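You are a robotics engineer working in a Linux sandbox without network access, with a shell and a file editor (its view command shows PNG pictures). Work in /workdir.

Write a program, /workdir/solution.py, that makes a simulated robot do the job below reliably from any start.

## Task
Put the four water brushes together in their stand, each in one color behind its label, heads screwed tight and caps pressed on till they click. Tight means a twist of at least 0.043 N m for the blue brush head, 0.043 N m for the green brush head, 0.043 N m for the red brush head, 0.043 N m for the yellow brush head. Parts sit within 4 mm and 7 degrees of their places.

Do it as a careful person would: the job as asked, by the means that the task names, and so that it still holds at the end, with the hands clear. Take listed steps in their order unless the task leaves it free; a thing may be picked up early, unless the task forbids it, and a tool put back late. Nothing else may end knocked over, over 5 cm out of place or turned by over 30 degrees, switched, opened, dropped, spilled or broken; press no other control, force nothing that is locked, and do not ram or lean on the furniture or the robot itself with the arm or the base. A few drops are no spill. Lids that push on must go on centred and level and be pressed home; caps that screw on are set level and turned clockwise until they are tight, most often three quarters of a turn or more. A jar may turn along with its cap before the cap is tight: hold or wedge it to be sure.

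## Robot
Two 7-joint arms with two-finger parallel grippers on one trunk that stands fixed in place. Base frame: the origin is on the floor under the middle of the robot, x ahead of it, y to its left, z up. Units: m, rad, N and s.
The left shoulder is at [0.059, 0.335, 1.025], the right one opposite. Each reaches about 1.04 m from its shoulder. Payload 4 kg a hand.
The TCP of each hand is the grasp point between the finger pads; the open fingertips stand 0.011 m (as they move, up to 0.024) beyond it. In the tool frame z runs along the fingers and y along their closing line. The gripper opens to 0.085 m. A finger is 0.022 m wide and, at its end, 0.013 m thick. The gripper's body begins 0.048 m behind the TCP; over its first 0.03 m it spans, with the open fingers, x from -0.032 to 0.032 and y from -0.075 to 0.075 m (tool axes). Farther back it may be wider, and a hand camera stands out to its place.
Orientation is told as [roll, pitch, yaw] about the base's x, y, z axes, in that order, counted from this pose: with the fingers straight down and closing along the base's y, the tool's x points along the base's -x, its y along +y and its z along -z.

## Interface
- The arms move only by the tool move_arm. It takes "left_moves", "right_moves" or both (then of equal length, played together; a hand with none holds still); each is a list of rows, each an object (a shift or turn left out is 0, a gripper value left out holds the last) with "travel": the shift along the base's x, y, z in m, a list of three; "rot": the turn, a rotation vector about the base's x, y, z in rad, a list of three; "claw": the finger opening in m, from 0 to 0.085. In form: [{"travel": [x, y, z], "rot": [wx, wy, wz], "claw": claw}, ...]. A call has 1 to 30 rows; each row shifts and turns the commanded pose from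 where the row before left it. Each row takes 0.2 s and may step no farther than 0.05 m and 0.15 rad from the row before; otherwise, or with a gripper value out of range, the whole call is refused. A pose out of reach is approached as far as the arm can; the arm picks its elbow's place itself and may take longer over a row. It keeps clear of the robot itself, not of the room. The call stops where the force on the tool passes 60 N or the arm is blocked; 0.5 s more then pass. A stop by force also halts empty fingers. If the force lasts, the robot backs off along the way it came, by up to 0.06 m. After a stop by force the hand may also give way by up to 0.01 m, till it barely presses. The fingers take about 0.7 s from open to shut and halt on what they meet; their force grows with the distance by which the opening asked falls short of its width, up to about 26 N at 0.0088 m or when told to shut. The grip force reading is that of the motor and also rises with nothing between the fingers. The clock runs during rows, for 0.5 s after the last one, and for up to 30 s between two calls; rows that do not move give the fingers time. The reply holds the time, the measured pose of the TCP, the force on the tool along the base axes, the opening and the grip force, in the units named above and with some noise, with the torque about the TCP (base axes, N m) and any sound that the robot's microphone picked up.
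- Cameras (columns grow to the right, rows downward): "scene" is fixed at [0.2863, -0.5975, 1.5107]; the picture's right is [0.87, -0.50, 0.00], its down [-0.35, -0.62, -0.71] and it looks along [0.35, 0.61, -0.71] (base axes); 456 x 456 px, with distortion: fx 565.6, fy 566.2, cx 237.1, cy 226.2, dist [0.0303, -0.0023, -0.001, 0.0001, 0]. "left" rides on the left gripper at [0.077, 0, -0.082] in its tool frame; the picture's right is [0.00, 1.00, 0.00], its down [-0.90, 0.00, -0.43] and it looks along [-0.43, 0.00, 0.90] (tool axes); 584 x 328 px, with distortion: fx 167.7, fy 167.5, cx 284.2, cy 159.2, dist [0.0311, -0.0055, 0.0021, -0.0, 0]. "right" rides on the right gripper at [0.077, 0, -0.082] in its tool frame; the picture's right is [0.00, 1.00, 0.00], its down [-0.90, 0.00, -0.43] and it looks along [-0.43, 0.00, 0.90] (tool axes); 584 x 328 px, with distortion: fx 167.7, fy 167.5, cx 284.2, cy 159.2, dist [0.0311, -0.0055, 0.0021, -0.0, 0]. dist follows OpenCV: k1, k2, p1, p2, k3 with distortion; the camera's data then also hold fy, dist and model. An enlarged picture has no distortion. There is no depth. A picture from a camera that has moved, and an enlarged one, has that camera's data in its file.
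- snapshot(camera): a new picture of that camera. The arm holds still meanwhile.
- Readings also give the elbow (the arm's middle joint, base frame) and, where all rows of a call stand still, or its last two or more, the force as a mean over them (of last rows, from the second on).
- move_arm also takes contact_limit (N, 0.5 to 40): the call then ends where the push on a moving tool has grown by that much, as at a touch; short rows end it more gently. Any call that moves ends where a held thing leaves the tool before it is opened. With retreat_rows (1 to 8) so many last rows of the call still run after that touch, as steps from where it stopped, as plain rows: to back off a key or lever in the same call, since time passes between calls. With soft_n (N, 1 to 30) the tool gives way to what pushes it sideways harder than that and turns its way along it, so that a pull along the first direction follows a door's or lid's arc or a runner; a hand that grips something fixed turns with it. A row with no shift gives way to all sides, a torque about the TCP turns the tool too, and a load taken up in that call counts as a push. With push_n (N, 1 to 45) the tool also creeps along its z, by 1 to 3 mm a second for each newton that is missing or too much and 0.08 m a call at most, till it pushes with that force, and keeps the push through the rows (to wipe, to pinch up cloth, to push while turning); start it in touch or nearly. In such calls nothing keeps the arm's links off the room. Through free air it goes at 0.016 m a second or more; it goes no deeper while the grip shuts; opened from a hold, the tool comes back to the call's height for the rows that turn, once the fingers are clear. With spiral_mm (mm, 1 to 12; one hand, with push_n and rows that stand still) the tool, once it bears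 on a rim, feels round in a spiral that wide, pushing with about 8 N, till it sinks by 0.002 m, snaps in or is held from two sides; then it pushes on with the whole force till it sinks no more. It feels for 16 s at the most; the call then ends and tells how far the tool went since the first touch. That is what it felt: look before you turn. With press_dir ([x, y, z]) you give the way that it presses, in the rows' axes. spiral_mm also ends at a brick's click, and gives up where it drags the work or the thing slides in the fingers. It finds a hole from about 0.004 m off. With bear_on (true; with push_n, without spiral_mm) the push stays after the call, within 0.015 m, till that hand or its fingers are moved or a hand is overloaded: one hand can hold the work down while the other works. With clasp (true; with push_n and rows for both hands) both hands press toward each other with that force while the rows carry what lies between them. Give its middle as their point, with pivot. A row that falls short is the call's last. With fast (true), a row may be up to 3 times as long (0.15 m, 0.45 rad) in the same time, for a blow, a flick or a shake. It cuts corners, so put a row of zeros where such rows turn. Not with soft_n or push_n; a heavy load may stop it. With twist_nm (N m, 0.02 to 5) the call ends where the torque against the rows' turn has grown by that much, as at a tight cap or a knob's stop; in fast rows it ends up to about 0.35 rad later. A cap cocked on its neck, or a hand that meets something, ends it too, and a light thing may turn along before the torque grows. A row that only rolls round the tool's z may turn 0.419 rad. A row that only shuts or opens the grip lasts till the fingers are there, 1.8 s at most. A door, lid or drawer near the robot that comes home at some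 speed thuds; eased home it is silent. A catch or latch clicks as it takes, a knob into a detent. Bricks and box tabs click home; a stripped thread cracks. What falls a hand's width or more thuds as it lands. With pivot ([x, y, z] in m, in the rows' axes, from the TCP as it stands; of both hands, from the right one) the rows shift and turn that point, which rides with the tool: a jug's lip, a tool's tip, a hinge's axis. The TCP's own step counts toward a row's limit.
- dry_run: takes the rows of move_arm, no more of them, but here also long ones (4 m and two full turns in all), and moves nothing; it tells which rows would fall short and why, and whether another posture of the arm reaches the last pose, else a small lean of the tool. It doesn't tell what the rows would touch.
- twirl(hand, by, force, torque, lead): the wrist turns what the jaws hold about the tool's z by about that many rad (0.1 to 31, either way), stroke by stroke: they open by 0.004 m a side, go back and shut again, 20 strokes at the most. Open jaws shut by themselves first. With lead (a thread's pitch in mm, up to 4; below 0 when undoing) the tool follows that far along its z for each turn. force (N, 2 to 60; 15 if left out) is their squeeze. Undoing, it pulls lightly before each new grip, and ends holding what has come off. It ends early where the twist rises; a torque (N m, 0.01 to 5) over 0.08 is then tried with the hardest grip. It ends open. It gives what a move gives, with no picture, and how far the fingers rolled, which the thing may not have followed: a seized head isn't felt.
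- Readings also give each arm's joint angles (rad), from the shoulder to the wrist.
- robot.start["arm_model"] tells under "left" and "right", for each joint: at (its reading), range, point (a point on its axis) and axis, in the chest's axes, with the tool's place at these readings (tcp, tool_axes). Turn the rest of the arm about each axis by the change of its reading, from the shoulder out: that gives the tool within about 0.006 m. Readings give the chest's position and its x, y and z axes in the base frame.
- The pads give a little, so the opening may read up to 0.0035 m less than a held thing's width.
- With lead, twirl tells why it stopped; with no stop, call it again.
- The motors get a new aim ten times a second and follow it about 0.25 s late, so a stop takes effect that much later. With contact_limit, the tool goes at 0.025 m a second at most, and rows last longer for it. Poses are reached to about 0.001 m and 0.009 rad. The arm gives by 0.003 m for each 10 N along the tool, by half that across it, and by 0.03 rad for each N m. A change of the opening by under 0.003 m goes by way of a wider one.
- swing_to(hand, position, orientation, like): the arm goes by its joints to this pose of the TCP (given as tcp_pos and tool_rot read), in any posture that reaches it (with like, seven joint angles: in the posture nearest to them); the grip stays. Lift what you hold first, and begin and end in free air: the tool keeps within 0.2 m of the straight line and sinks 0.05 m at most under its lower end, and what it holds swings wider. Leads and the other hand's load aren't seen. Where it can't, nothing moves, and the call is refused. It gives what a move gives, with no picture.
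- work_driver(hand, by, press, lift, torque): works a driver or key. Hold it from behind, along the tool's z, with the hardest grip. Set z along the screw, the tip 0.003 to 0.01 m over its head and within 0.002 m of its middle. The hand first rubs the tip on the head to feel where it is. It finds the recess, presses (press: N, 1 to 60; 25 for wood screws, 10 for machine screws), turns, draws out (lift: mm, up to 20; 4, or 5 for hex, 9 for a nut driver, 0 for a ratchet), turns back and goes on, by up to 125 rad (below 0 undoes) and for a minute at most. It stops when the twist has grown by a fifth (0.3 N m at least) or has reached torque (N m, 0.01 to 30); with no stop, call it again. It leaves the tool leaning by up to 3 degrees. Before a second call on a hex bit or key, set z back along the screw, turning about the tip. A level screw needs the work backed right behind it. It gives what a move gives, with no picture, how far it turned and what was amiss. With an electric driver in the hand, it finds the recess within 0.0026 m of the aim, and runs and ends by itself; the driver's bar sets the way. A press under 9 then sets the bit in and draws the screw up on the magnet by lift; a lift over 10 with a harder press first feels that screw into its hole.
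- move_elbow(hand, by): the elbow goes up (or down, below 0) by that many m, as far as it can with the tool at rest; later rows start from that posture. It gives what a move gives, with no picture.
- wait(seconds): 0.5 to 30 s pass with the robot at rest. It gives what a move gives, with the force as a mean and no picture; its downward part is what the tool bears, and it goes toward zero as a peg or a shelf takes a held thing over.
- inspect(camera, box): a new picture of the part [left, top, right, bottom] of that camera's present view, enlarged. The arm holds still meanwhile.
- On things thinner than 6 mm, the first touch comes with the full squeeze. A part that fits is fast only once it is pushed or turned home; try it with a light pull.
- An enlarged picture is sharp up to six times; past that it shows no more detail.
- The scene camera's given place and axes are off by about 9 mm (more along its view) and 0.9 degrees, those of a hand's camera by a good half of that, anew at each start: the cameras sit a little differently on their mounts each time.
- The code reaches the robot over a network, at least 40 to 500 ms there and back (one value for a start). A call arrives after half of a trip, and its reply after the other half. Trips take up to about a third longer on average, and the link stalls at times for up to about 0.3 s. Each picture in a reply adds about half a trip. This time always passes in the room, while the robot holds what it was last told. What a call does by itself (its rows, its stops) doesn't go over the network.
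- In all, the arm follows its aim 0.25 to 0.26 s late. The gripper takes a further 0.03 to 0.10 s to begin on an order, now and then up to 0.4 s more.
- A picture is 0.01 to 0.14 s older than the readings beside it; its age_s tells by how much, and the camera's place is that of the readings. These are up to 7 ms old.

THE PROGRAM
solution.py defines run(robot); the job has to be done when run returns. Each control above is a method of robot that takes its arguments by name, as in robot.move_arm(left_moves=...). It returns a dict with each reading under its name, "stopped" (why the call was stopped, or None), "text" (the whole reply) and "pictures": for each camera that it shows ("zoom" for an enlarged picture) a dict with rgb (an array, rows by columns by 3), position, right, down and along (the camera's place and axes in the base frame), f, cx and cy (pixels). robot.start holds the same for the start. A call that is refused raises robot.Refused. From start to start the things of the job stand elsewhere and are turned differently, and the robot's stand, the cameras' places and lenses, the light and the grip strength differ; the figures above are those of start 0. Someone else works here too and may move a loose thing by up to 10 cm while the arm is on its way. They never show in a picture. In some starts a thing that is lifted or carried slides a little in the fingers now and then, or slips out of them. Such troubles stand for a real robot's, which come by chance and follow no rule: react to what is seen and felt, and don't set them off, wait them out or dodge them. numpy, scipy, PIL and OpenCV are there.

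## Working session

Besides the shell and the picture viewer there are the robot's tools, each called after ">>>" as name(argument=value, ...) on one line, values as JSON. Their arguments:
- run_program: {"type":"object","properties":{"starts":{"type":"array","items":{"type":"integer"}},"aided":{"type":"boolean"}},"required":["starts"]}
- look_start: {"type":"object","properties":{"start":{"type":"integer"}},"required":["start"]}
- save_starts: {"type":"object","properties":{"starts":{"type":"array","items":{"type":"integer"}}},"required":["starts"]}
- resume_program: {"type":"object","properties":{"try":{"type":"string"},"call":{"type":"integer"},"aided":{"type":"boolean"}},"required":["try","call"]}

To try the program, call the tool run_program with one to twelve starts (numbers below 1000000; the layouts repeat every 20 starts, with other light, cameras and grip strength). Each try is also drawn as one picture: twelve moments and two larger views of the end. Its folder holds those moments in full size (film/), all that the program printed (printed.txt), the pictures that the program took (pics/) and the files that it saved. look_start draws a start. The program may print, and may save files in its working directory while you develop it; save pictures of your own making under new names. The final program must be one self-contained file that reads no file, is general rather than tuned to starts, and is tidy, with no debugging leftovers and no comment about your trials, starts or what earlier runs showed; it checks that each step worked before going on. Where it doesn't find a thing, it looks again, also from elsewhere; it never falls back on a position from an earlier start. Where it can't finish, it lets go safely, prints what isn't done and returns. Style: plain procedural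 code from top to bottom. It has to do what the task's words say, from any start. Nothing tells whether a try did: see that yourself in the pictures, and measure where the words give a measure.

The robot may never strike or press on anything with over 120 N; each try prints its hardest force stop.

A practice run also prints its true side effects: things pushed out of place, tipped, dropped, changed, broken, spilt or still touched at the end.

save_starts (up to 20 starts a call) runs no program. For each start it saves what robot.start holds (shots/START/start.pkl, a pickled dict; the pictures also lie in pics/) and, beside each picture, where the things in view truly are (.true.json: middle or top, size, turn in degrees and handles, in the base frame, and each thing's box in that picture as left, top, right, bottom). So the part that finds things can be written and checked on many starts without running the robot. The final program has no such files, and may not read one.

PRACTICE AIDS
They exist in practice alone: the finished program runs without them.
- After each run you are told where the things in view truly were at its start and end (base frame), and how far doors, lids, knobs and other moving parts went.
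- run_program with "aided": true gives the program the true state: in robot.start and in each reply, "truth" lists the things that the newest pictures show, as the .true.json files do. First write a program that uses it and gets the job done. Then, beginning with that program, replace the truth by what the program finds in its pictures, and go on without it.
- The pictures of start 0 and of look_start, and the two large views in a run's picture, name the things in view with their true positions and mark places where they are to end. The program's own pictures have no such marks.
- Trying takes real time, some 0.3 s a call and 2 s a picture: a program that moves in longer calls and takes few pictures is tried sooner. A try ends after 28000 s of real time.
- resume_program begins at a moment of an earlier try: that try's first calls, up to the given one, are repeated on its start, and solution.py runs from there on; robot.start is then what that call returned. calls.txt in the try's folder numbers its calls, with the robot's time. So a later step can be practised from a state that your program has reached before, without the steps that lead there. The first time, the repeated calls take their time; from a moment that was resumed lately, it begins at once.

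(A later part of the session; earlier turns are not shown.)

```bash
cd /workdir; sed -n 1,360p src/d_task.py
```

```text
# ---------------------------------------------------------------- finding the parts

def hand_near(point):
    return "left" if point[1] > SCENE["stand"][0][1] else "right"


def middle_of(part):
    return place(part["pose"], COLOUR_MIDDLE[part["kind"]] * UP)


def stands(pose):
    return pose[1][2, 2] > 0.5


def end_agreement(view, kind, colour, pose):
    """How well a picture shows what tells a part's ends apart: its neck, its ferrule or its ring."""
    pieces = body(kind) if kind == "cap" else body(kind, SHAFT[kind] + 2 * MM)[1:]
    return agreement(view, colour, pieces, pose, 1 if kind == "barrel" else 2)


def fit_part(views, kind, colour, pose):
    """Fits a standing or lying part, and sets it onto the table, a board or the stand if it is about that high."""
    pieces, view = body(kind), views[0]
    jobs = [(each, colour, pieces) for each in views]
    middle = place(pose, COLOUR_MIDDLE[kind] * UP)
    ray, spin = unit(middle - eye(view)[0]), 10 * UP * (not stands(pose))
    pose = fit_pose(jobs, pose, [3 * MM * AHEAD, 3 * MM * ACROSS, 15 * MM * ray], spin, 4 * MM, middle)
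    foot = place(pose, pieces[0][1])[:, 2].min() - SCENE["table"]
    level = min((0, BOARD, RESTS if kind == "barrel" else 0, STAND_HEIGHT), key=lambda height: abs(height - foot))
    floats = abs(level - foot) > 4 * MM and foot > 0
    if not floats:
        pose = shifted(pose, ray * (level - foot) / ray[2])
        pose = fit_pose(jobs, pose, [MM * AHEAD, MM * ACROSS], spin / 4, MM)
        foot = BOARD if level == RESTS else level
    score = np.mean([agreement(each, colour, pieces, pose) for each in views]) - 0.1 * floats
    rank = score + 0.3 * np.mean([end_agreement(each, kind, colour, pose) for each in views])
    return {"kind": kind, "colour": colour, "pose": pose, "floor": SCENE["table"] + foot, "score": score, "rank": rank}


def fit_either_way(views, kind, colour, pose):
    """Fits a part; a lying one is also tried with its ends swapped."""
    poses = [pose, compose(pose, (SHAFT[kind] * UP, turn(ACROSS, 180)))][:1 if stands(pose) else 2]
    return max((fit_part(views, kind, colour, each) for each in poses), key=lambda part: part["rank"])


def explain_patch(view, colour, middle, bearing, image):
    """The part, standing or lying, that explains a patch of colour best."""
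    painted = view["paint"][colour] > 0.5
    rotations = [np.eye(3)] + [turn(UP, bearing + 90 + extra) @ turn(AHEAD, 90) for extra in range(0, 360, 30)]
    guesses = []
    for kind, rotation in itertools.product(KINDS[STACKED[colour]:], rotations):
        height = SCENE["table"] + BOARD + max(COLOUR_MIDDLE[kind] * rotation[2, 2], WIDTH[kind] / 2)
        point = on_level(view, project(view, middle), height)
        guesses.append((kind, (point - COLOUR_MIDDLE[kind] * rotation[:, 2], rotation)))

    def overlap(guess):
        covered = draw(view, body(guess[0]), guess[1]) == 1
        return (covered & painted).sum() / (covered | image).sum()

    likely = sorted(guesses, key=overlap)[-5:]
    return max((fit_part([view], kind, colour, pose) for kind, pose in likely), key=lambda part: part["rank"])


def level_distance(a, b):
    return np.linalg.norm((a - b)[:2])


def spot_parts(view, centre, radius):
    """Replaces what is known of the loose parts around a point by what a picture shows there."""
    found, explained = [], np.zeros_like(view["glare"])
    for colour in COLOURS:
        taken = project(view, place(SCENE["stand"], [(SCENE["slots"][colour], y, MM) for y in (LABEL_Y, HOLE_Y)]))
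        patches = blobs(view, colour, SCENE["table"] + 0.022, 3.5 * MM) if STACKED[colour] < 3 else []
        for middle, length, bearing, image in sorted(patches, key=lambda patch: -patch[3].sum()):
            if (level_distance(middle, centre) < radius + 0.012 and 0.012 < length < 0.13
                    and not mask_at(image, taken).any() and explained[image].mean() < 0.3):
                part = explain_patch(view, colour, middle, bearing, image)
                if part["score"] > 0.3:
                    found.append(part)
                    explained |= draw(view, body(part["kind"]), part["pose"]) % 3 > 0
    LOOSE[:] = found + [part for part in LOOSE if level_distance(middle_of(part), centre) > radius
                        and all(level_distance(middle_of(part), middle_of(new)) > 0.018 for new in found)]
    return found


def likeliest(name, parts):
    """Those of the parts that have the wanted colour, first the ones that look most like the wanted kind."""
    kind, colour = name
    return sorted((part for part in parts if part["colour"] == colour),
                  key=lambda part: -part["score"] - 0.3 * (part["kind"] == kind) - (part["kind"] == kind == "barrel"))


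def make_room(hand, point):
    if level_distance(tool_pose(OTHER[hand])[0], point) < 0.22:
        park(OTHER[hand])


def survey(hand, point, bearing=180):
    """Looks over the table around a point and gives the parts that show there."""
    point = np.array([*point[:2], SCENE["table"] + BOARD])
    make_room(hand, point)
    rim = np.array([direction(angle) for angle in range(0, 360, 45)])
    if not look(hand, [point, point, *point + 0.1 * rim], around(bearing), 50, 0.29):
        return []
    return spot_parts(picture(hand, [*point + 0.17 * rim, *point + 0.14 * rim + 0.05 * UP], 0.0), point, 0.18)


def examine(name, point, attempt):
    """Looks closely around a point; gives the hand, its view and the wanted part if that is there."""
    either = abs(point[1] - SCENE["stand"][0][1]) < 0.15
    hand = OTHER[hand_near(point)] if either and attempt % 3 == 2 else hand_near(point)
    make_room(hand, point)
    if not look(hand, [point, point, *point + 0.035 * CORNERS], around(180 + 50 * wrap(attempt, 3)), 50, 0.18):
        return None
    for guess in likeliest(name, spot_parts(picture(hand, [point], 0.095), point, 0.08)):
        view = picture(hand, [middle_of(guess)], LENGTH[name[0]] / 2 + 0.025)
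        for part in likeliest(name, spot_parts(view, middle_of(guess), 0.02)):
            if part["kind"] == name[0] and part["score"] > 0.55:
                return hand, view, part
    return None


def find_part(name, attempt):
    """Looks for a loose part where it was last seen, then around there, then all over the table."""
    known = [middle_of(part) for part in likeliest(name, LOOSE)[:1]]
    offsets = [(-0.04, 0, 0)] + [(x, side * y, 0) for x, y in ((0, 0.3), (0.2, 0.34), (0, 0.52)) for side in (-1, 1)]
    elsewhere = sorted(SCENE["stand"][0] + offsets, key=lambda point: sum(level_distance(point, k) for k in known))
    if known and (found := examine(name, known[0], attempt)):
        return found
    examined = []
    for point in known + elsewhere if SCENE["missed"].count(name) < 4 else ():
        for guess in likeliest(name, survey(hand_near(point), point, 180 + 40 * wrap(attempt, 3)))[:3]:
            if all(level_distance(middle_of(guess), old) > 0.02 for old in examined):
                examined.append(middle_of(guess))
                if found := examine(name, middle_of(guess), attempt):
                    return found
    SCENE["missed"].append(name)
    raise Setback("it is not to be seen")


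# ---------------------------------------------------------------- choosing a grip and picking up

def holding(kind, yaw, tilt):
    """The tool's pose in the frame of a part that it holds with the lower end free."""
    rotation = attitude(yaw, tilt)
    tool = (-rotation @ PADS, rotation)
    return shifted(tool, (FREE_END[kind] - lowest(tool, hand_boxes(WIDTH[kind])[:2])) * UP)


def tool_for(point, grip, yaw):
    """The tool's pose in which the part in it is upright with its bottom at the point."""
    rotation = turn(UP, yaw - yaw_of(grip[1].T)) @ grip[1].T
    return point - rotation @ grip[0], rotation


def is_steep(grip):
    """Whether the tool leans so far from the part's axis that it cannot work round it."""
    return grip[1][2, 2] > -0.75


def crowding(hand, tool):
    """The angle by which the wrist is off the direction that leaves most room for the other hand."""
    return abs(wrap(azimuth(wrist_of(tool) - tool[0]) - 180 + 60 * SIDE[hand]))


def yaws_at_stand(hand, kind, colour, grip, spare=0):
    """The yaws in which the hand can put a part into its place: a clockwise run to screw in, or else the best one.

    So many degrees of each joint, and so many millimetres around the hand, are kept spare.
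    """
    boxes, balls = hand_boxes(WIDTH[kind] + GAP), obstacles(colour)
    row = azimuth(SCENE["stand"][1][:, 0])
    runs = [[]]
    for yaw in row + np.arange(450, -270, -180 if kind == "barrel" else -10):
        before, home, over = (tool_for(socket(colour, SEAT[kind] + height)[0], grip, angle)
                              for angle, height in ((yaw + 10 * (kind != "barrel"), 0), (yaw, 0), (yaw, WITHDRAWAL)))
        room = min(clearance(home, boxes, balls), lowest(home, boxes) - SCENE["table"] - 9 * MM)
        if room > (3 + spare) * MM and in_reach(hand, before, home, over, spare=spare):
            runs[-1].append(yaw)
        elif runs[-1]:
            runs.append([])
    if is_steep(grip) or kind == "barrel":
        inner = [yaw for run in runs for yaw in (run if kind == "barrel" else run[1:-1])]
        return sorted(inner, key=lambda yaw: round(crowding(hand, tool_for(0 * UP, grip, yaw))))[:1]
    run = max(runs, key=len)
    spare = max(0, len(run) - 20 if kind == "head" else len(run) - 1)
    return run[spare // 2:len(run) - (spare + 1) // 2]


def placing_cost(hand, kind, colour, tilt):
    """How awkward it is to put a part into its place with this tilt of the tool."""
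    grip = inverse(holding(kind, 90, tilt))
    yaws = yaws_at_stand(hand, kind, colour, grip, spare=2)
    if not yaws:
        return np.inf
    tool = tool_for(socket(colour, SEAT[kind])[0], grip, yaws[0])
    cost = abs(tilt) / 25 + max(0, 25 - posture(hand, tool)[4]) / 15
    if kind != "barrel" and is_steep(grip):
        return cost + 5 + crowding(hand, tool) / 40
    return cost + (min(20 / len(yaws), 5) if kind == "head" else 0)


def peg_risk(view, part, tool):
    """From 0 to 1: how much it looks as if a peg stood where the fingers go."""
    if part["kind"] == "barrel" or lowest(tool, hand_boxes(0.03)) > part["floor"] + 0.016:
        return 0.0
    tips = place(tool, 0.02 * UP)
    ground = (np.array([*tips[:2], part["floor"]]), turn(UP, yaw_of(tool[1])))
    spots = [[(x, side * y, z) for z in (0.004, 0.007, 0.01)]
             for x in np.linspace(-0.013, 0.013, 11) for y in np.linspace(0.008, 0.03, 9) for side in (-1, 1)]
    suspect = np.where(draw(view, body(part["kind"]), part["pose"]) % 3 > 0, 0.2, view["wood"])
    return mask_at(suspect, project(view, place(ground, spots)).reshape(-1, 2)).reshape(-1, 3).min(axis=1).max()


def square_grips(hand, part):
    """Tool poses with the jaws square to a part as (cost, tool); makeshift ones only serve to lay it elsewhere."""
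    kind, standing = part["kind"], stands(part["pose"])
    boxes = hand_boxes(WIDTH[kind])
    for tilt in TILTS + [120, -120, 135, -135]:
        yaws = [yaw for yaw in (range(0, 360, 10) if standing and kind != "barrel" else (90, 270))
                if (part["pose"][1] @ attitude(yaw, tilt))[2, 2] < -0.65]
        placing = placing_cost(hand, kind, part["colour"], tilt) if yaws and tilt in TILTS else np.inf
        for yaw in yaws:
            rotation = attitude(yaw, tilt)
            choices = [(min(placing, MAKESHIFT - 1), holding(kind, yaw, tilt))] if placing < np.inf else []
            for share in () if standing else np.linspace(-0.1, 1.1, 9):
                cost = MAKESHIFT + 2 * abs(share - 0.5) + abs(abs(tilt) - 90) / 45
                choices.append((cost, (share * SHAFT[kind] * UP - rotation @ PADS, rotation)))
            for cost, tool in choices:
                tool = compose(part["pose"], tool)
                tool = shifted(tool, max(0, part["floor"] + 1.5 * MM - lowest(tool, boxes[:2])) * UP)
                if lowest(tool, boxes[4:]) > part["floor"] + 0.014:
                    yield cost, tool


def choose_grip(hand, part, view=None, tried=()):
    """The part with the best way to pick it up, or None. Jaws that come askew turn a lying part square."""
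    kind, balls, now = part["kind"], obstacles(part), posture(hand, tool_pose(hand))
    skews = (0,) if stands(part["pose"]) else (0, 20, -20) if kind == "head" else (0, 20, -20, 40, -40)
    least, best = np.inf, None
    for awkwardness, square in sorted(square_grips(hand, part), key=lambda grip: grip[0]):
        pads = place(square, PADS)
        for skew in skews:
            tool = (pads + turn(UP, skew) @ (square[0] - pads), turn(UP, skew) @ square[1])
            cost = max(awkwardness, MAKESHIFT * (abs(skew) > 20)) + abs(skew) / 8
            if cost > least or not in_reach(hand, tool, shifted(tool, WITHDRAWAL * UP)):
                continue
            opening = WIDTH[kind] + GAP + (abs(skew) / 40) ** 2 * 18 * MM
            room, joints = clearance(tool, hand_boxes(opening), balls), posture(hand, tool)
            likeness = sum(max(0, 1 - np.linalg.norm(pads - place(old, PADS)) / 0.02)
                           * (tool[1][:, 1] @ old[1][:, 1]) ** 2 for old in tried)
            cost += ((max(0, 0.008 - room) / 0.003) ** 2 + 12 * likeness + 6 * (peg_risk(view, part, tool) if view else 0)
                     + max(0, 25 - joints[4]) / 15 + abs(joints - now).max() / 300)
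            if room > -0.004 and cost < least:
                least, best = cost, dict(part, tool=tool, opening=opening, grip=compose(inverse(square), part["pose"]),
                                         makeshift=awkwardness >= MAKESHIFT or abs(skew) > 20,
                                         easy=awkwardness < MAKESHIFT and skew == 0 and room > 0.008)
    return best


def hover_over(hand, tool, opening):
    set_opening(hand, opening)
    if not travel(hand, shifted(tool, WITHDRAWAL * UP)):
        raise Setback(f"the {hand} hand finds no way to it")


def close_on(hand, part):
    """Comes down around a part and shuts the fingers; if they are stopped just short, the grip is a makeshift."""
    kind, tool = part["kind"], part["tool"]
    if move_to(hand, shifted(tool, MM * UP), 0.01, may_stop=True, contact_limit=4)["stopped"]:
        short = tool_pose(hand)[0][2] - tool[0][2] + 0.5 * MM
        part.update(grip=shifted(part["grip"], -short * tool[1][2]), makeshift=part["makeshift"] or short > 3 * MM)
        tool = shifted(tool, short * UP)
    if lowest(tool, hand_boxes(WIDTH[kind])[:2]) < middle_of(part)[2] + 2.5 * MM:
        settle(hand, tool, 0.7 * MM)
        set_opening(hand, 0.0)
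        if THICKNESS[kind] - 4 * MM < READINGS[hand + "_width"] < WIDTH[kind] + 2 * MM:
            LOAD[hand] = part
            return
    let_go(hand, part["opening"])
    raise Setback("the fingers did not get hold of it")


def let_go(hand, opening):
    set_opening(hand, opening)
    move_by(hand, WITHDRAWAL * UP, 0.02)


def approach(hand, part, view):
    """Hovers over the best grip on a part; the look from there may correct the part's pose and so the grip."""
    tried = SCENE["tried grips"]
    for _ in range(3):
        chosen = choose_grip(hand, part, view, tried)
        if chosen is None:
            raise Setback(f"the {hand} hand finds no grip on it")
        SCENE["tried grips"] = tried + [chosen["tool"]]
        if arm_clearance(hand, chosen["tool"], bulk(hand), other_arm(hand)) < 0.04:
            park(OTHER[hand])
        hover_over(hand, chosen["tool"], chosen["opening"])
        from_above = picture(hand, [middle_of(part)], LENGTH[part["kind"]] / 2 + 0.01)
        if colour_share(from_above, [(part["colour"], body(part["kind"]))], part["pose"]) < 0.35:
            raise Setback("it has been moved")
        part.update(fit_either_way([view, from_above], part["kind"], part["colour"], part["pose"]))
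        if np.linalg.norm(part["pose"][0] - chosen["pose"][0]) < 2.5 * MM:
            return chosen
    raise Setback("it is not to be made out")


def fetch(name, attempt):
    """Finds a loose part and lifts it; tells with which hand."""
    hand, view, part = find_part(name, attempt)
    held = approach(hand, part, view)
    close_on(hand, held)
    if READINGS[hand + "_width"] < WIDTH[held["kind"]] - 3 * MM:
        # A barrel that lay on its narrow side is laid down aslant, so that it tips onto its broad side.
        held.update(grip=compose(held["grip"], (0 * UP, turn(UP, 30))), makeshift=True)
    LOOSE[:] = [other for other in LOOSE if other is not part]
    SCENE["tried grips"] = []
    move_by(hand, 0.03 * UP, 0.01)
    return hand


def free_spots(hand):
    """Where the part in a hand can rest on that hand's board or before the stand, as (part, tool).

    First come the spots away from the pegs and rests that the parts were found on, with an easy grip.
    """
    part, boxes, balls = LOAD[hand], bulk(hand), np.vstack([obstacles(), other_arm(hand)])
    offsets = sorted(itertools.product(np.linspace(-0.075, 0.075, 7), repeat=2), key=lambda offset: np.hypot(*offset))
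    spots = [(*SCENE[hand + " board"][:2] + offset, SCENE["table"] + BOARD) for offset in offsets]
    spots += [(*SCENE["stand"][0][:2] + (-0.1, aside), SCENE["table"]) for aside in (0, 0.05, -0.05)]
    for choosy, spot in itertools.product((True, False), np.array(spots)):
        for yaw in sorted(range(-180, 180, 30), key=abs):
            rotation = turn(UP, yaw) @ part["pose"][1]
            pose = (spot - rotation[:, 2] * LENGTH[part["kind"]] / 2, rotation)
            pose = shifted(pose, (spot[2] - place(pose, body(part["kind"])[0][1])[:, 2].min()) * UP)
            tool, laid = compose(pose, inverse(part["grip"])), loose_part(part, pose, spot[2])
            if (in_reach(hand, tool, shifted(tool, WITHDRAWAL * UP)) and arm_clearance(hand, tool, boxes, balls) > 0.012
                    and (not choosy or clearance(tool, boxes[-1:], SCENE["first places"]) > 0.012
                         and (regrip := choose_grip(hand, laid)) and regrip["easy"])):
                yield laid, shifted(tool, max(0, spot[2] - lowest(tool, boxes[:-1])) * UP)
                break


def put_down(hand):
    """Sets the part in a hand down on a free spot; it goes on to the next if it feels something under it."""
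    spots = ((laid, tool) for laid, tool in itertools.islice(free_spots(hand), 20)
             if travel(hand, shifted(tool, 0.03 * UP)))
    for count, (laid, tool) in enumerate(spots):
        move_to(hand, shifted(tool, -2 * MM * UP), 0.005, may_stop=True, contact_limit=3)
        if tool_pose(hand)[0][2] < tool[0][2] + 4 * MM or count == 4:
            LOOSE.append(laid)
            let_go(hand, WIDTH[laid["kind"]] + GAP)
            return
    raise Setback(f"the {hand} hand finds no place to put it down")


# ---------------------------------------------------------------- watching the stand
```

```bash
cd /workdir; sed -n 360,700p src/d_task.py; cat src/dev.py
```

```text
# ---------------------------------------------------------------- watching the stand

def locate(views, kind, colour):
    """The pose of a part in the stand, and how well the views show it; of a barrel, the upper half is used."""
    pieces = body(kind, LENGTH[kind] / 2 * (kind == "barrel"))
    jobs = [(view, colour, pieces) for view in views]
    poses = [fit_pose(jobs, socket(colour, SEAT[kind] + height), np.diag([0.7, 0.7, 2]) * MM, np.eye(3)[:2], 3 * MM,
                      socket(colour)[0]) for height in (0, 7 * MM, 14 * MM)]
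    return max(((pose, np.mean([agreement(view, colour, pieces, pose) for view in views])) for pose in poses),
               key=lambda fitted: fitted[1])


def height_in_stand(view, kind, colour):
    """How far a part is over its seat; not a number if it does not show."""
    pose, score = locate([view], kind, colour)
    return pose[0][2] - socket(colour, SEAT[kind])[0][2] if score > 0.45 else np.nan


def count_parts(view, colour):
    most = min([KINDS.index(part["kind"]) for part in LOAD.values() if part and part["colour"] == colour] + [3])
    return next((count for count in range(most, 0, -1) if locate([view], KINDS[count - 1], colour)[1] > 0.45), 0)


def stack_points(colour, kind):
    """Where a part is held over its place, what it goes onto, its top, and the ends of the labels near it."""
    heights = (MOUTH[kind] + HOVER, max(SEAT[kind] - 0.01, MOUTH["barrel"] + HOVER),
               max(MOUTH[kind] + HOVER + 0.025, SEAT[kind] + LENGTH[kind]))
    slots = [slot for slot in SLOTS if abs(slot - SCENE["slots"][colour]) < 0.07]
    labels = place(SCENE["stand"], [(slot + end, LABEL_Y, 0) for slot in slots for end in (-LABEL[0], LABEL[0])])
    return [*(socket(colour, height)[0] for height in heights), *labels]


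def check_stack(hand, colour, aside=0):
    """Looks at a colour's hole from the front and counts its parts; a surprise needs a second look to be believed."""
    counts = [STACKED[colour]]
    for extra in (0, 25, -25, 12, -12):
        points = stack_points(colour, KINDS[min(STACKED[colour], 2)])
        if not look(hand, points, around(180 - SIDE[hand] * (25 - extra) + aside), 26, 0.19):
            continue
        view = picture(hand, points, 0.01)
        if not fit_stand([view], 6 * MM):
            find_stand(hand)
            continue
        counts.append(count_parts(view, colour))
        if counts[-1] in counts[:-1]:
            STACKED[colour] = counts[-1]
            DONE.difference_update((kind, colour) for kind in KINDS[counts[-1]:])
            return view
    raise Setback("the stand is not to be made out")


def watch(hand, kind, colour, grip, yaws, attempt):
    """Brings the other hand's camera to where it sees a part between this hand's fingers."""
    watcher, off_jaws = OTHER[hand], 30 if kind == "head" else 0
    bearings = sorted(180 - SIDE[watcher] * np.arange(25, 110, 10),
                      key=lambda bearing: abs(abs(wrap(bearing - yaws[0] - 90, 180)) - off_jaws))
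    reserved = [tool_for(socket(colour, height)[0], grip, yaw) for yaw in yaws[::3] + yaws[-1:]
                for height in (MOUTH[kind] + HOVER, SEAT[kind], SEAT[kind] + WITHDRAWAL)]
    elevation = 16 if kind == "barrel" else 11
    if not look(watcher, stack_points(colour, kind), np.roll(bearings, -2 * attempt), elevation, 0.19, reserved):
        raise Setback(f"the {watcher} camera finds no place to watch from")


def watch_picture(hand, kind, colour):
    return picture(OTHER[hand], stack_points(colour, kind), 0.014)


# ---------------------------------------------------------------- putting a part in its place

def measure_grip(hand, side_view):
    """Finds how the part lies between the pads, where it may have slid, from the side and from the hand itself."""
    part, tool = LOAD[hand], tool_pose(hand)
    pieces, pose = body(part["kind"]), compose(tool, part["grip"])
    views = [side_view, picture(hand, place(pose, [0 * UP, SHAFT[part["kind"]] * UP]), 0.016)]
    pose = fit_pose([(view, part["colour"], pieces) for view in views], pose, (tool[1] * [3, 0.2, 3]).T * MM,
                    6 * tool[1][:, 1], 5 * MM, place(tool, PADS))
    if np.mean([agreement(view, part["colour"], pieces, pose) for view in views]) < 0.3:
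        raise Setback("it is not to be made out between the fingers")
    part["grip"] = compose(inverse(tool), pose)


def aim(hand, first_view, attempt):
    """Brings the part in the hand just over its place; gives that point and the yaws to work in."""
    part = LOAD[hand]
    kind, colour, first_attempt = part["kind"], part["colour"], part.setdefault("held since", attempt)
    for _ in range(3):
        yaws = yaws_at_stand(hand, kind, colour, part["grip"])
        if part["makeshift"] or not yaws or attempt > first_attempt + 2:
            put_down(hand)
            raise Setback("it was laid down for a better grip")
        watch(hand, kind, colour, part["grip"], yaws, attempt)
        if not travel(hand, tool_for(socket(colour, MOUTH[kind] + HOVER)[0], part["grip"], yaws[0])):
            raise Setback(f"the {hand} hand finds no way to the stand")
        views = [first_view, watch_picture(hand, kind, colour)]
        if not fit_stand(views, 2 * MM) and kind == "barrel":
            raise Setback("the stand has shifted")
        expected = place(tool_pose(hand), part["grip"][0])
        measure_grip(hand, views[1])
        if np.linalg.norm(place(tool_pose(hand), part["grip"][0]) - expected) < 3 * MM:
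            break
    mouth = socket(colour, MOUTH[kind])[0]
    if kind != "barrel":
        below = KINDS[KINDS.index(kind) - 1]
        pose, score = locate(views, below, colour)
        if score < 0.4:
            raise Setback(f"the {below} is not to be made out")
        mouth = place(pose, (MOUTH[kind] - SEAT[below]) * UP)
    move_to(hand, tool_for(mouth + 3 * MM * UP, part["grip"], yaws[0]), 0.01, may_stop=True, contact_limit=4)
    settle(hand, tool_for(mouth + 2 * MM * UP, part["grip"], yaws[0]), 0.55 * MM)
    return mouth, yaws


def held_bottom(hand):
    return place(tool_pose(hand), LOAD[hand]["grip"][0])


def press(hand, force, rows, **options):
    return play(hand, [{}] * rows, may_stop=True, push_n=force, press_dir=[0, 0, -1], **options)


def enter(hand, mouth):
    """Lowers the part in the hand until it is caught in its place, or else lifts it again."""
    kind, colour = LOAD[hand]["kind"], LOAD[hand]["colour"]

    def caught():
        return mouth[2] - held_bottom(hand)[2] > CAUGHT[kind]

    if kind != "head":
        move_by(hand, (SEAT[kind] - MOUTH[kind] + 4 * MM) * UP, 0.004, may_stop=True, contact_limit=4)
    if not caught():
        press(hand, 4, 10)
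    if not caught():
        press(hand, 8, 2, spiral_mm=3)
    if not caught():
        sunk = tool_pose(hand)
        move_by(hand, (mouth[2] + HOVER - held_bottom(hand)[2]) * UP, 0.005)
        # A head that takes its barrel along is on the thread after all.
        if not (kind == "head" and height_in_stand(watch_picture(hand, kind, colour), "barrel", colour) > HOVER / 2):
            raise Setback("it did not go into its place")
        move_to(hand, sunk, 0.004, may_stop=True, contact_limit=4)


def take_hold(hand, kind, colour, first_view, attempt):
    """Grips a part that is in its place but not yet home; gives the yaws to work in."""
    tilt = min(TILTS, key=lambda tilt: placing_cost(hand, kind, colour, tilt))
    grip = inverse(holding(kind, 90, tilt))
    yaws = yaws_at_stand(hand, kind, colour, grip)
    if not yaws:
        raise Setback(f"the {hand} hand does not reach it")
    watch(hand, kind, colour, grip, yaws, attempt)
    views = [first_view, watch_picture(hand, kind, colour)]
    fit_stand(views, 2 * MM)
    pose = locate(views, kind, colour)[0]
    part = {"kind": kind, "colour": colour, "pose": pose, "grip": grip, "makeshift": False,
            "tool": tool_for(pose[0], grip, yaws[0]), "opening": WIDTH[kind] + GAP}
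    hover_over(hand, part["tool"], part["opening"])
    close_on(hand, part)
    return yaws


def swivel(hand, centre, degrees, step, **options):
    """Turns the tool about the vertical through a point; tells whether that was stopped."""
    count = int(abs(degrees) / step) + 1
    rows = [{"rot": [0, 0, np.radians(degrees) / count]}] * count
    return play(hand, rows, may_stop=True, pivot=(centre - tool_pose(hand)[0]).tolist(), **options)["stopped"]


def twist(hand, centre, count):
    """The mean torque on the tool about the vertical through a point."""
    replies = [call("wait", seconds=0.5) for _ in range(count)]
    arm = tool_pose(hand)[0] - centre
    return np.mean([reply[hand + "_wrist_torque"][2] + np.cross(arm, reply[hand + "_mean force"])[2]
                    for reply in replies])


def snug(hand):
    """Turns the head on in small steps, then the whole brush square again; gives the torque that was reached."""
    centre = held_bottom(hand)
    for _ in range(12):
        if (torque := twist(hand, centre, 2)) > 2.3 * TIGHT and (torque := twist(hand, centre, 5)) > 2.1 * TIGHT:
            break
        swivel(hand, centre, -2, 3)
    else:
        torque = twist(hand, centre, 6)
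    swivel(hand, centre, PLAY + 1 + np.clip(torque, 0, 0.18) / SPRING, 3)
    return torque


def screw(hand, yaws):
    """Turns the head clockwise, stroke by stroke, until it is tight; one that jams high up is turned back."""
    part, stroke = LOAD[hand], yaws[0] - yaws[-1]
    axis, seat = held_bottom(hand), socket(part["colour"], SEAT["head"])[0][2]
    if stroke < 30:
        raise Setback("it needs another grip to be turned")
    for _ in range(int(2000 / stroke) + 1):
        stopped = swivel(hand, held_bottom(hand), -stroke, 8.4, twist_nm=2 * TIGHT, push_n=2.5, press_dir=[0, 0, -1])
        axis[2] = max(held_bottom(hand)[2], seat)
        if not stopped:
            set_opening(hand, WIDTH["head"] + GAP)
        elif axis[2] < seat + 2.5 * MM:
            torque = snug(hand)
            set_opening(hand, WIDTH["head"] + GAP)
            if torque - twist(hand, axis, 6) > 1.6 * TIGHT:
                return
        swivel(hand, axis, (yaws[0] - yaw_of(tool_pose(hand)[1]) + 90) % 360 - 90, 22, fast=True)
        settle(hand, tool_for(axis, part["grip"], yaws[0]), 0.8 * MM)
        set_opening(hand, 0.0)
        LOAD[hand] = part
    raise Setback("it does not get tight")


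def press_home(hand):
    """Presses a barrel to the floor of its hole, or a cap on until it clicks."""
    kind, colour = LOAD[hand]["kind"], LOAD[hand]["colour"]
    for force in (5, 6, 6, 7) if kind == "barrel" else (7, 12, 18):
        heard = press(hand, force, 7)["text"]
        height = held_bottom(hand)[2] - socket(colour, SEAT[kind])[0][2]
        if "snap" in heard or "click" in heard or kind == "barrel" and height < 3 * MM:
            return
    if height > MM:
        raise Setback("it does not go home")


def check_home(hand, kind, colour):
    """Looks whether a part that was let go stays in its place."""
    view = watch_picture(hand, kind, colour)
    fit_stand([view], 3 * MM)
    if not (height_in_stand(view, kind, colour) < 6 * MM
            or height_in_stand(check_stack(hand, colour), kind, colour) < 6 * MM):
        raise Setback("it does not look home")


def mount(kind, colour, attempt):
    """Puts a part into its place, fastens it, and looks whether it is home."""
    name, level = (kind, colour), KINDS.index(kind)
    points = [middle_of(part) for part in likeliest(name, LOOSE)] + [socket(colour)[0]]
    hand = next((side for side in SIDE if LOAD[side]), hand_near(points[0]))
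    view = check_stack(OTHER[hand] if LOAD[hand] else hand, colour, 15 * wrap(attempt, 3))
    if STACKED[colour] < level:
        raise Setback("the part under it is missing")
    if STACKED[colour] == level:
        hand = hand if LOAD[hand] else fetch(name, attempt)
        mouth, yaws = aim(hand, view, attempt)
        enter(hand, mouth)
        STACKED[colour] += 1
    else:
        yaws = take_hold(hand, kind, colour, view, attempt)
    try:
        if kind == "head":
            screw(hand, yaws)
        else:
            press_home(hand)
    finally:
        let_go(hand, WIDTH[kind] + GAP)
    check_home(hand, kind, colour)
    DONE.add(name)


# ---------------------------------------------------------------- the whole job

def begin(robot):
    ROBOT["link"] = robot
    READINGS.update(robot.start)
    SCENE.update({"table": 0.76, "tried grips": [], "missed": []})
    STACKED.update(dict.fromkeys(COLOURS, 0))
    for hand in SIDE:
        shoulder = robot.start["arm_model"][hand]["point"][1]
        ROBOT[hand + " shoulder"] = robot.start["chest position"] + shoulder @ np.array(robot.start["chest axes"])
        MOUNT[hand], LOAD[hand] = np.zeros(7), None


def get_bearings():
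    """Finds the stand, calibrates both cameras on its labels and looks over the parts on either side."""
    for hand in SIDE:
        set_opening(hand, WIDTH["barrel"] + GAP)
    park("right")
    find_stand("left")
    for hand in SIDE:
        calibrate(hand)
        point = SCENE["stand"][0] + 0.3 * SIDE[hand] * ACROSS
        SCENE[hand + " board"] = np.mean([point] + [middle_of(part) for part in survey(hand, point)], axis=0)
    SCENE["first places"] = obstacles()


def complete(kind, colour):
    """Tries to get one part home, and leaves the hands empty."""
    below = [(lower, colour) for lower in KINDS[:KINDS.index(kind)]]
    for attempt in range(10):
        if (kind, colour) not in DONE and DONE.issuperset(below):
            try:
                mount(kind, colour, attempt)
            except Setback as setback:
                print(f"{colour} {kind}: {setback}")
    for hand in SIDE:
        if LOAD[hand] is not None:
            put_down(hand)


def assemble():
    """Mounts all parts, the farthest hole first, looks the brushes over, and makes up once for what is missing."""
    order = sorted(COLOURS, key=lambda colour: -socket(colour)[0][1])
    for _ in range(2):
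        for kind in KINDS:
            for colour in reversed(order) if kind == "barrel" else order:
                complete(kind, colour)
        for colour in reversed(order):
            check_stack("right", colour)
        if len(DONE) == len(KINDS) * len(COLOURS):
            return


def clear_away(hand):
    """Puts down what a hand still holds and takes it out of the way."""
    if LOAD[hand] is not None:
        put_down(hand)
    park(hand)


def run(robot):
    begin(robot)
    try:
        get_bearings()
        assemble()
    except (Setback, robot.Refused) as setback:
        print(f"Stopping: {setback}")
    for hand in SIDE:
        try:
            clear_away(hand)
        except (Setback, robot.Refused) as setback:
            print(f"The {hand} hand stays where it is: {setback}")
    missing = [f"{colour} {kind}" for kind in KINDS for colour in COLOURS if (kind, colour) not in DONE]
    print("Not done: " + ", ".join(missing) if missing else "All four brushes are together.")


# ======================= dev harness (not in the final program)
import pickle, time, traceback, copy, os
np.set_printoptions(precision=4,suppress=True,linewidth=220)
TRUTH={}; DEV={'n':0,'calls':0}; LOG=open('log.txt','w')
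_print=print
def print(*a,**k):
    _print('[%6.1f]'%READINGS.get('time',0),*a,**k); _print('[%6.1f]'%READINGS.get('time',0),'>>',*a,file=LOG,flush=True)
def log(*a): _print('[%6.1f]'%READINGS.get('time',0),*a,file=LOG,flush=True)
_call=call
def call(control,**kw):
    DEV['calls']+=1
    try: r=_call(control,**kw)
    except Exception as e: log(DEV['calls'],control,'RAISED',repr(e),READINGS.get('stopped'),np.degrees(kw.get('like',0)).round()); raise
    for t in r.get('truth',[]) or []: TRUTH[t['name']]=t
    h='left' if 'left_moves' in kw else 'right' if 'right_moves' in kw else kw.get('hand') or kw.get('camera') or DEV.get('h','right')
    DEV['h']=h
    extra=[l for l in r.get('text','').split('\n') if not l.startswith(('left_','right_','chest','time','stopped in')) and 'joints allow' not in l]
    opts={k:(np.round(v,4).tolist() if k=='pivot' else v) for k,v in kw.items() if not k.endswith('_moves') and k not in('hand','position','orientation','like','press_dir')}
    who=[f.name for f in traceback.extract_stack()[:-1] if f.name not in('call','play','move_to','move_by','<genexpr>','<listcomp>','g')][-2:]
    if control in('dry_run','inspect'):
        if control=='inspect' or 'fall short' in r['text']: log(DEV['calls'],control,who,h,opts,str(extra)[:400] if control=='dry_run' else '')
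    else:
        p,R=tool_pose(h)
        log(DEV['calls'],control,who,h,len(kw.get(h+'_moves',[])),opts,'p',p,'yaw %.0f tilt %.0f'%(yaw_of(R),np.degrees(np.arcsin(-R[2,0]))),'F',r[h+'_wrist_force'],'M',r[h+'_wrist_torque'],'w',r[h+'_width'],'j',np.round(r[h+'_joint angles'],1).tolist(),('STOP '+r['stopped'][:150]) if r['stopped'] else '',str(extra)[:300] if extra else '')
    return r
_make_view=make_view
def make_view(hand,shot,hands):
    v=_make_view(hand,shot,hands); DEV['n']+=1; v['id']=DEV['n']
    who=[f.name for f in traceback.extract_stack()[:-1] if f.name not in('picture','watch_picture','<genexpr>','<listcomp>','g')][-1]
    name='v%03d_%s_%s'%(DEV['n'],who,hand); log('   VIEW',name,'skew',_mm(v['told'][0]-shot['position']))
    d=dict(hand=hand,shot={k:x for k,x in shot.items() if k!='rgb'},hands=hands,truth=dict(TRUTH),tools={h:tool_pose(h) for h in SIDE},
           state=dict(MOUNT=MOUNT,SCENE=SCENE,LOOSE=LOOSE,STACKED=STACKED,LOAD=LOAD,DONE=DONE),time=READINGS['time'],calls=DEV['calls'])
    pickle.dump(d,open(name+'.pkl','wb')); cv2.imwrite(name+'.png',shot['rgb'][...,::-1])
    return v
def _hook(name,after):
    f=globals()[name]
    def g(*a,**k):
        t=time.process_time(); r=f(*a,**k)
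        try: log('   #',name,'(%.1fs)'%(time.process_time()-t),after(r,*a,**k))
        except Exception as e: log('   # hook error',name,repr(e))
        return r
    g.__name__=name; globals()[name]=g
def _mm(v): return (1000*np.asarray(v)).round(1).tolist()
def _tru(kind,colour):
    t=TRUTH.get(f'{colour} brush {kind}'); return t and (t['centre'],t['foot_top_z'],t['tilt'],t['yaw'])
def _lean(p): return np.degrees(p[1][:2,2]).round(1).tolist()
def _parts(r,view,centre,radius):
    return 'r %.3f'%radius+''.join('\n        %s %s mid %s axis %s floor %.1f score %.2f true %s'%(p['kind'],p['colour'],_mm(place(p['pose'],LENGTH[p['kind']]/2*UP)),p['pose'][1][:,2].round(2).tolist(),1000*(p['floor']-SCENE['table']),p['score'],_tru(p['kind'],p['colour'])) for p in r)
_hook('spot_parts',_parts)
_hook('fit_stand',lambda r,views,reach:(bool(r),[round(float(stand_agreement(v,SCENE["stand"])),2) for v in views],_mm(SCENE['stand'][0]),round(float(azimuth(SCENE['stand'][1][:,0])),2),TRUTH.get('water brush stand',{}).get('centre'),TRUTH.get('water brush stand',{}).get('yaw')))
_hook('calibrate',lambda r,h:(h,_mm(MOUNT[h]),_mm(SCENE['stand'][0]),round(float(azimuth(SCENE['stand'][1][:,0])),2),list(SCENE['slots'])))
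_hook('locate',lambda r,views,kind,colour:(kind,colour,len(views),'rel',_mm(place(inverse(socket(colour,SEAT[kind])),place(r[0],(.03*UP if kind=='barrel' else 0*UP)))-(.03*UP if kind=='barrel' else 0)),'lean',_lean(r[0]),'score %.2f'%r[1]))
_hook('choose_grip',lambda r,h,part,view=None,tried=():(h,'tried',len(tried),r and (_mm(place(r['tool'],PADS)),'yaw',round(yaw_of(r['tool'][1])),'tilt',round(np.degrees(np.arcsin(-r['tool'][1][2,0]))),'at',_mm(place(inverse(r['grip']),PADS)[2]),'open',_mm(r['opening']),'makeshift',bool(r['makeshift']),'peg',view and float(peg_risk(view,part,r['tool'])),'room',_mm(clearance(r['tool'],hand_boxes(r['opening']),obstacles(part))))))
_hook('colour_share',lambda r,view,bodies,pose:(len(bodies),round(float(r),2)))
_hook('fit_either_way',lambda r,views,kind,colour,pose:('shift',_mm(r['pose'][0]-pose[0]),_parts([r],0,0,0)[16:]))
_hook('put_down',lambda r,h:_parts(LOOSE[-1:],0,0,0)[16:])
_pic=picture
def picture(*a):
    DEV['last']=_pic(*a); return DEV['last']
_mg=measure_grip
def measure_grip(hand,view):
    part=LOAD[hand]; g=part['grip']
    try: _mg(hand,view)
    finally:
        n=part['grip']; pose=compose(tool_pose(hand),n)
        log('   # measure_grip',part['kind'],part['colour'],'shift',_mm(n[0]-g[0]),'turn %.1f'%np.degrees(rotvec(n[1]@g[1].T)[1]),'score %.2f %.2f'%tuple(agreement(v,part['colour'],body(part['kind']),pose) for v in (view,DEV['last'])),'bottom',_mm(pose[0]),'true',_tru(part['kind'],part['colour']))
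_hook('aim',lambda r,h,v,n:('mouth',_mm(r[0]),'bottom-mouth',_mm(held_bottom(h)-r[0]),'yaws',round(r[1][0]),round(r[1][-1])))
_hook('enter',lambda r,h,mouth:_mm(held_bottom(h)-mouth))
_hook('press',lambda r,h,*a,**k:_mm(held_bottom(h)-socket(LOAD[h]['colour'],SEAT[LOAD[h]['kind']])[0]))
_hook('swivel',lambda r,h,*a,**k:LOAD[h] and _mm(held_bottom(h)-socket(LOAD[h]['colour'],SEAT['head'])[0]))
_hook('twist',lambda r,h,c,n:(round(r,3),n))
_mount=mount
class Abort(BaseException): pass
def mount(kind,colour,attempt):
    if attempt>=DEV.get('limit',99): raise Abort('too many setbacks')
    log('=== MOUNT',kind,colour,attempt); _mount(kind,colour,attempt); log('=== OK',kind,colour,_tru(kind,colour))
_run=run
def run(robot):
    for t in robot.start.get('truth',[]) or []: TRUTH[t['name']]=t
    try: _run(robot)
    except Abort as e: print('ABORT',e)
    finally: log('cpu',time.process_time())
DEV['limit']=99
```

```bash
cd /workdir; cat land.py plan_test.py ed.py; ls runs | tail -30; cat mk.sh lg.sh tl.sh
```

```text
import sys; from plan_test import *
rng=np.random.default_rng(1); out=[]
for s in (1,4,12,7,5):
  for stage,kind in enumerate(S.KINDS):
    setup(s); c,R=S.SCENE['stand']
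    bx=np.mean([S.middle_of(p)[0] for p in S.LOOSE])
    if hasattr(S,'leaflet_at'): S.SCENE['leaflet']=S.leaflet_at(np.array([bx+.135,c[1],.76]))
    S.LOOSE[:]=[p for p in S.LOOSE if S.KINDS.index(p['kind'])>stage]
    cols=list(S.COLOURS)
    for k,col in enumerate(cols): S.STACKED[col]=stage+(k>=2)
    n=0
    while n<int(sys.argv[1]):
        p=np.array([c[0]+rng.normal(0,.07),c[1]+rng.uniform(-.19,.19),.76+S.THICKNESS[kind]/2]); Q=S.turn(S.UP,rng.uniform(0,360))@S.turn(S.AHEAD,90)
        part=dict(kind=kind,colour=cols[0],pose=(p-Q[:,2]*S.LENGTH[kind]/2,Q),floor=.76,score=1)
        b=S.part_balls(kind,part['pose']); loc=S.place(S.inverse(S.SCENE['stand']),b[:,:3])
        gap=(np.linalg.norm(np.maximum(abs(loc[:,:2])-[.125,.05],0),axis=1)-b[:,3]).min()
        if gap<0 or (b[:,0]+b[:,3]).max()>bx+.147 or p[0]<bx-.15: continue
        n+=1; t=time.time(); g=[S.choose_grip(h,part) is not None for h in S.SIDE]
        nd=any(g) or hasattr(S,'choose_push') and any(S.choose_push(h,part) is not None for h in S.SIDE)
        out.append((s,kind,p[0]-c[0],p[1]-c[1],gap,any(g),bool(nd),time.time()-t))
for kind in S.KINDS:
    for name,f in (('front',lambda o:o[2]<0 and abs(o[3])<.125),('ends',lambda o:abs(o[3])>=.125),('behind',lambda o:o[2]>0 and abs(o[3])<.125)):
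        O=[o for o in out if o[1]==kind and f(o)]; print(kind,name,len(O),'grip',sum(o[5] for o in O),'grip or push',sum(o[6] for o in O))
print('slowest',max(o[7] for o in out))
import sys,json,glob,time; sys.path.insert(0,'/workdir')
import solution as S, numpy as np
np.set_printoptions(precision=3,suppress=True,linewidth=200)
S.ROBOT['left shoulder']=np.array([.0609,.3353,1.025]); S.ROBOT['right shoulder']=np.array([.0583,-.3351,1.025])
S.peg_risk=lambda *a:0
def setup(s):
    T={}
    for f in glob.glob(f'/workdir/shots/{s}/pics/*.true.json'):
        for t in json.load(open(f))['things']: T[t['name']]=t
    st=T['water brush stand']; c=np.array([*st['centre'][:2],.802])
    S.SCENE.update({'table':.76,'stand':(c,S.turn(S.UP,st['yaw'])),'slots':dict(zip(S.COLOURS,S.SLOTS)),'tried grips':[]})
    leaflet = [(0.13 + 0.5 * z, y, z - .042) for y in np.linspace(-0.2, 0.2, 15) for z in np.linspace(0, 0.26, 10)]
    S.SCENE['leaflet']=S.balls_at(c+leaflet,.03); S.STACKED.update(dict.fromkeys(S.COLOURS,0)); S.LOOSE.clear()
    for k in S.KINDS:
        for col in S.COLOURS:
            t=T.get(f'{col} brush {k}')
            if not t: continue
            if k=='barrel': R=S.turn(S.UP,0)@S.turn(S.AHEAD,90); p=np.array([*t['centre'][:2],.7825])-.045*R[:,2]
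            else: R=np.eye(3); p=np.array([*t['centre'][:2],.768])
            S.LOOSE.append(dict(kind=k,colour=col,pose=(p,R),floor=.768))
    for h in S.SIDE:
        S.READINGS[h+'_tcp_pos']=[.46,.38*S.SIDE[h],.98]; S.READINGS[h+'_tool_rot']=[0,0,2.1*S.SIDE[h]]; S.READINGS[h+'_width']=.03; S.LOAD[h]=None
if __name__=='__main__':
  for s in map(int,sys.argv[1:]):
    setup(s); out=[]; t0=time.time()
    order=sorted(S.COLOURS,key=lambda c:-S.socket(c)[0][1])
    for k in S.KINDS:
        for col in order:
            h='left' if k=='barrel' else 'right'
            if (k,col) in S.LOOSE:
                try:
                    tool,grip=S.choose_grip(h,S.LOOSE[k,col],None); y=S.yaws_at_stand(h,k,col,grip)
                    t=S.tool_for(S.socket(col,S.SEAT[k])[0],grip,y[0]); tl=np.degrees(np.arctan2(-t[1][2,0],-t[1][2,2]))
                    out.append('%s%.0f/%d'%(k[0],tl,len(y)) +('(j6 %.0f)'%S.posture(h,t)[4] if S.posture(h,t)[4]<25 else ''))
                except S.Setback as e: out.append(k[0]+'FAIL')
                del S.LOOSE[k,col]
            else: out.append('-')
            S.STACKED[col]+=1
    print(s,' '.join(out),'%.0fs'%(time.time()-t0))
a='/workdir/src/a_base.py'; b='/workdir/src/b_motion.py'; c='/workdir/src/c_vision.py'; d='/workdir/src/d_task.py'; dev='/workdir/src/dev.py'; mock='/workdir/mock.py'
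def sub(path, old, new, count=1):
    s=open(path).read()
    assert old in s, (path, old[:60])
    open(path,'w').write(s.replace(old,new,count))
def cut(path, start, end, new):
    s=open(path).read(); i=s.index(start); j=s.index(end,i) if end else len(s)
    open(path,'w').write(s[:i]+new+s[j:])
def _where(path,old):
    if old in open(path).read(): return path
    hits=[p for p in (a,b,c,d) if old in open(p).read()]
    assert len(hits)==1,(hits,old[:70]); return hits[0]
_sub,_cut=sub,cut
def sub(path,old,new,count=1): _sub(_where(path,old),old,new,count)
def cut(path,start,end,new): _cut(_where(path,start),start,end,new)
018_start13
018_start14
018_start15
018_start16
018_start2
018_start3
018_start6
018_start8
018_start9
019_start0
019_start1
019_start12
019_start13
019_start14
019_start16
019_start17
019_start18
019_start19
019_start4
019_start5
019_start7
m0
m1
m11
m12
m18
m2
m4
m5
m7
#!/bin/bash
# mk.sh "starts" [options] : mock runs, two at a time
cd /workdir; export OMP_NUM_THREADS=1 OPENBLAS_NUM_THREADS=1
S="$1"; shift
echo $S | tr ' ' '\n' | xargs -P 2 -I{} sh -c "python mock.py {} $* > v/m{}.txt 2>&1"
for s in $S; do tail -n ${N:-12} v/m$s.txt | cut -c1-200; done
#!/bin/bash
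# lg.sh run [pattern] : the notes of a run's log
grep -v "move_arm\|swing_to \[\| wait \|inspect" runs/$1/log.txt | cut -c1-${W:-200}
#!/bin/bash
# tl.sh run t0 t1
awk -v a=$2 -v b=$3 '{t=$0; if (t ~ /^\[/) {sub(/^\[ */,"",t); T=t+0}; if (T>=a && T<=b) print}' runs/$1/log.txt | sed "s/move_arm //; s/'//g; s/  */ /g" | cut -c1-${W:-230}
```

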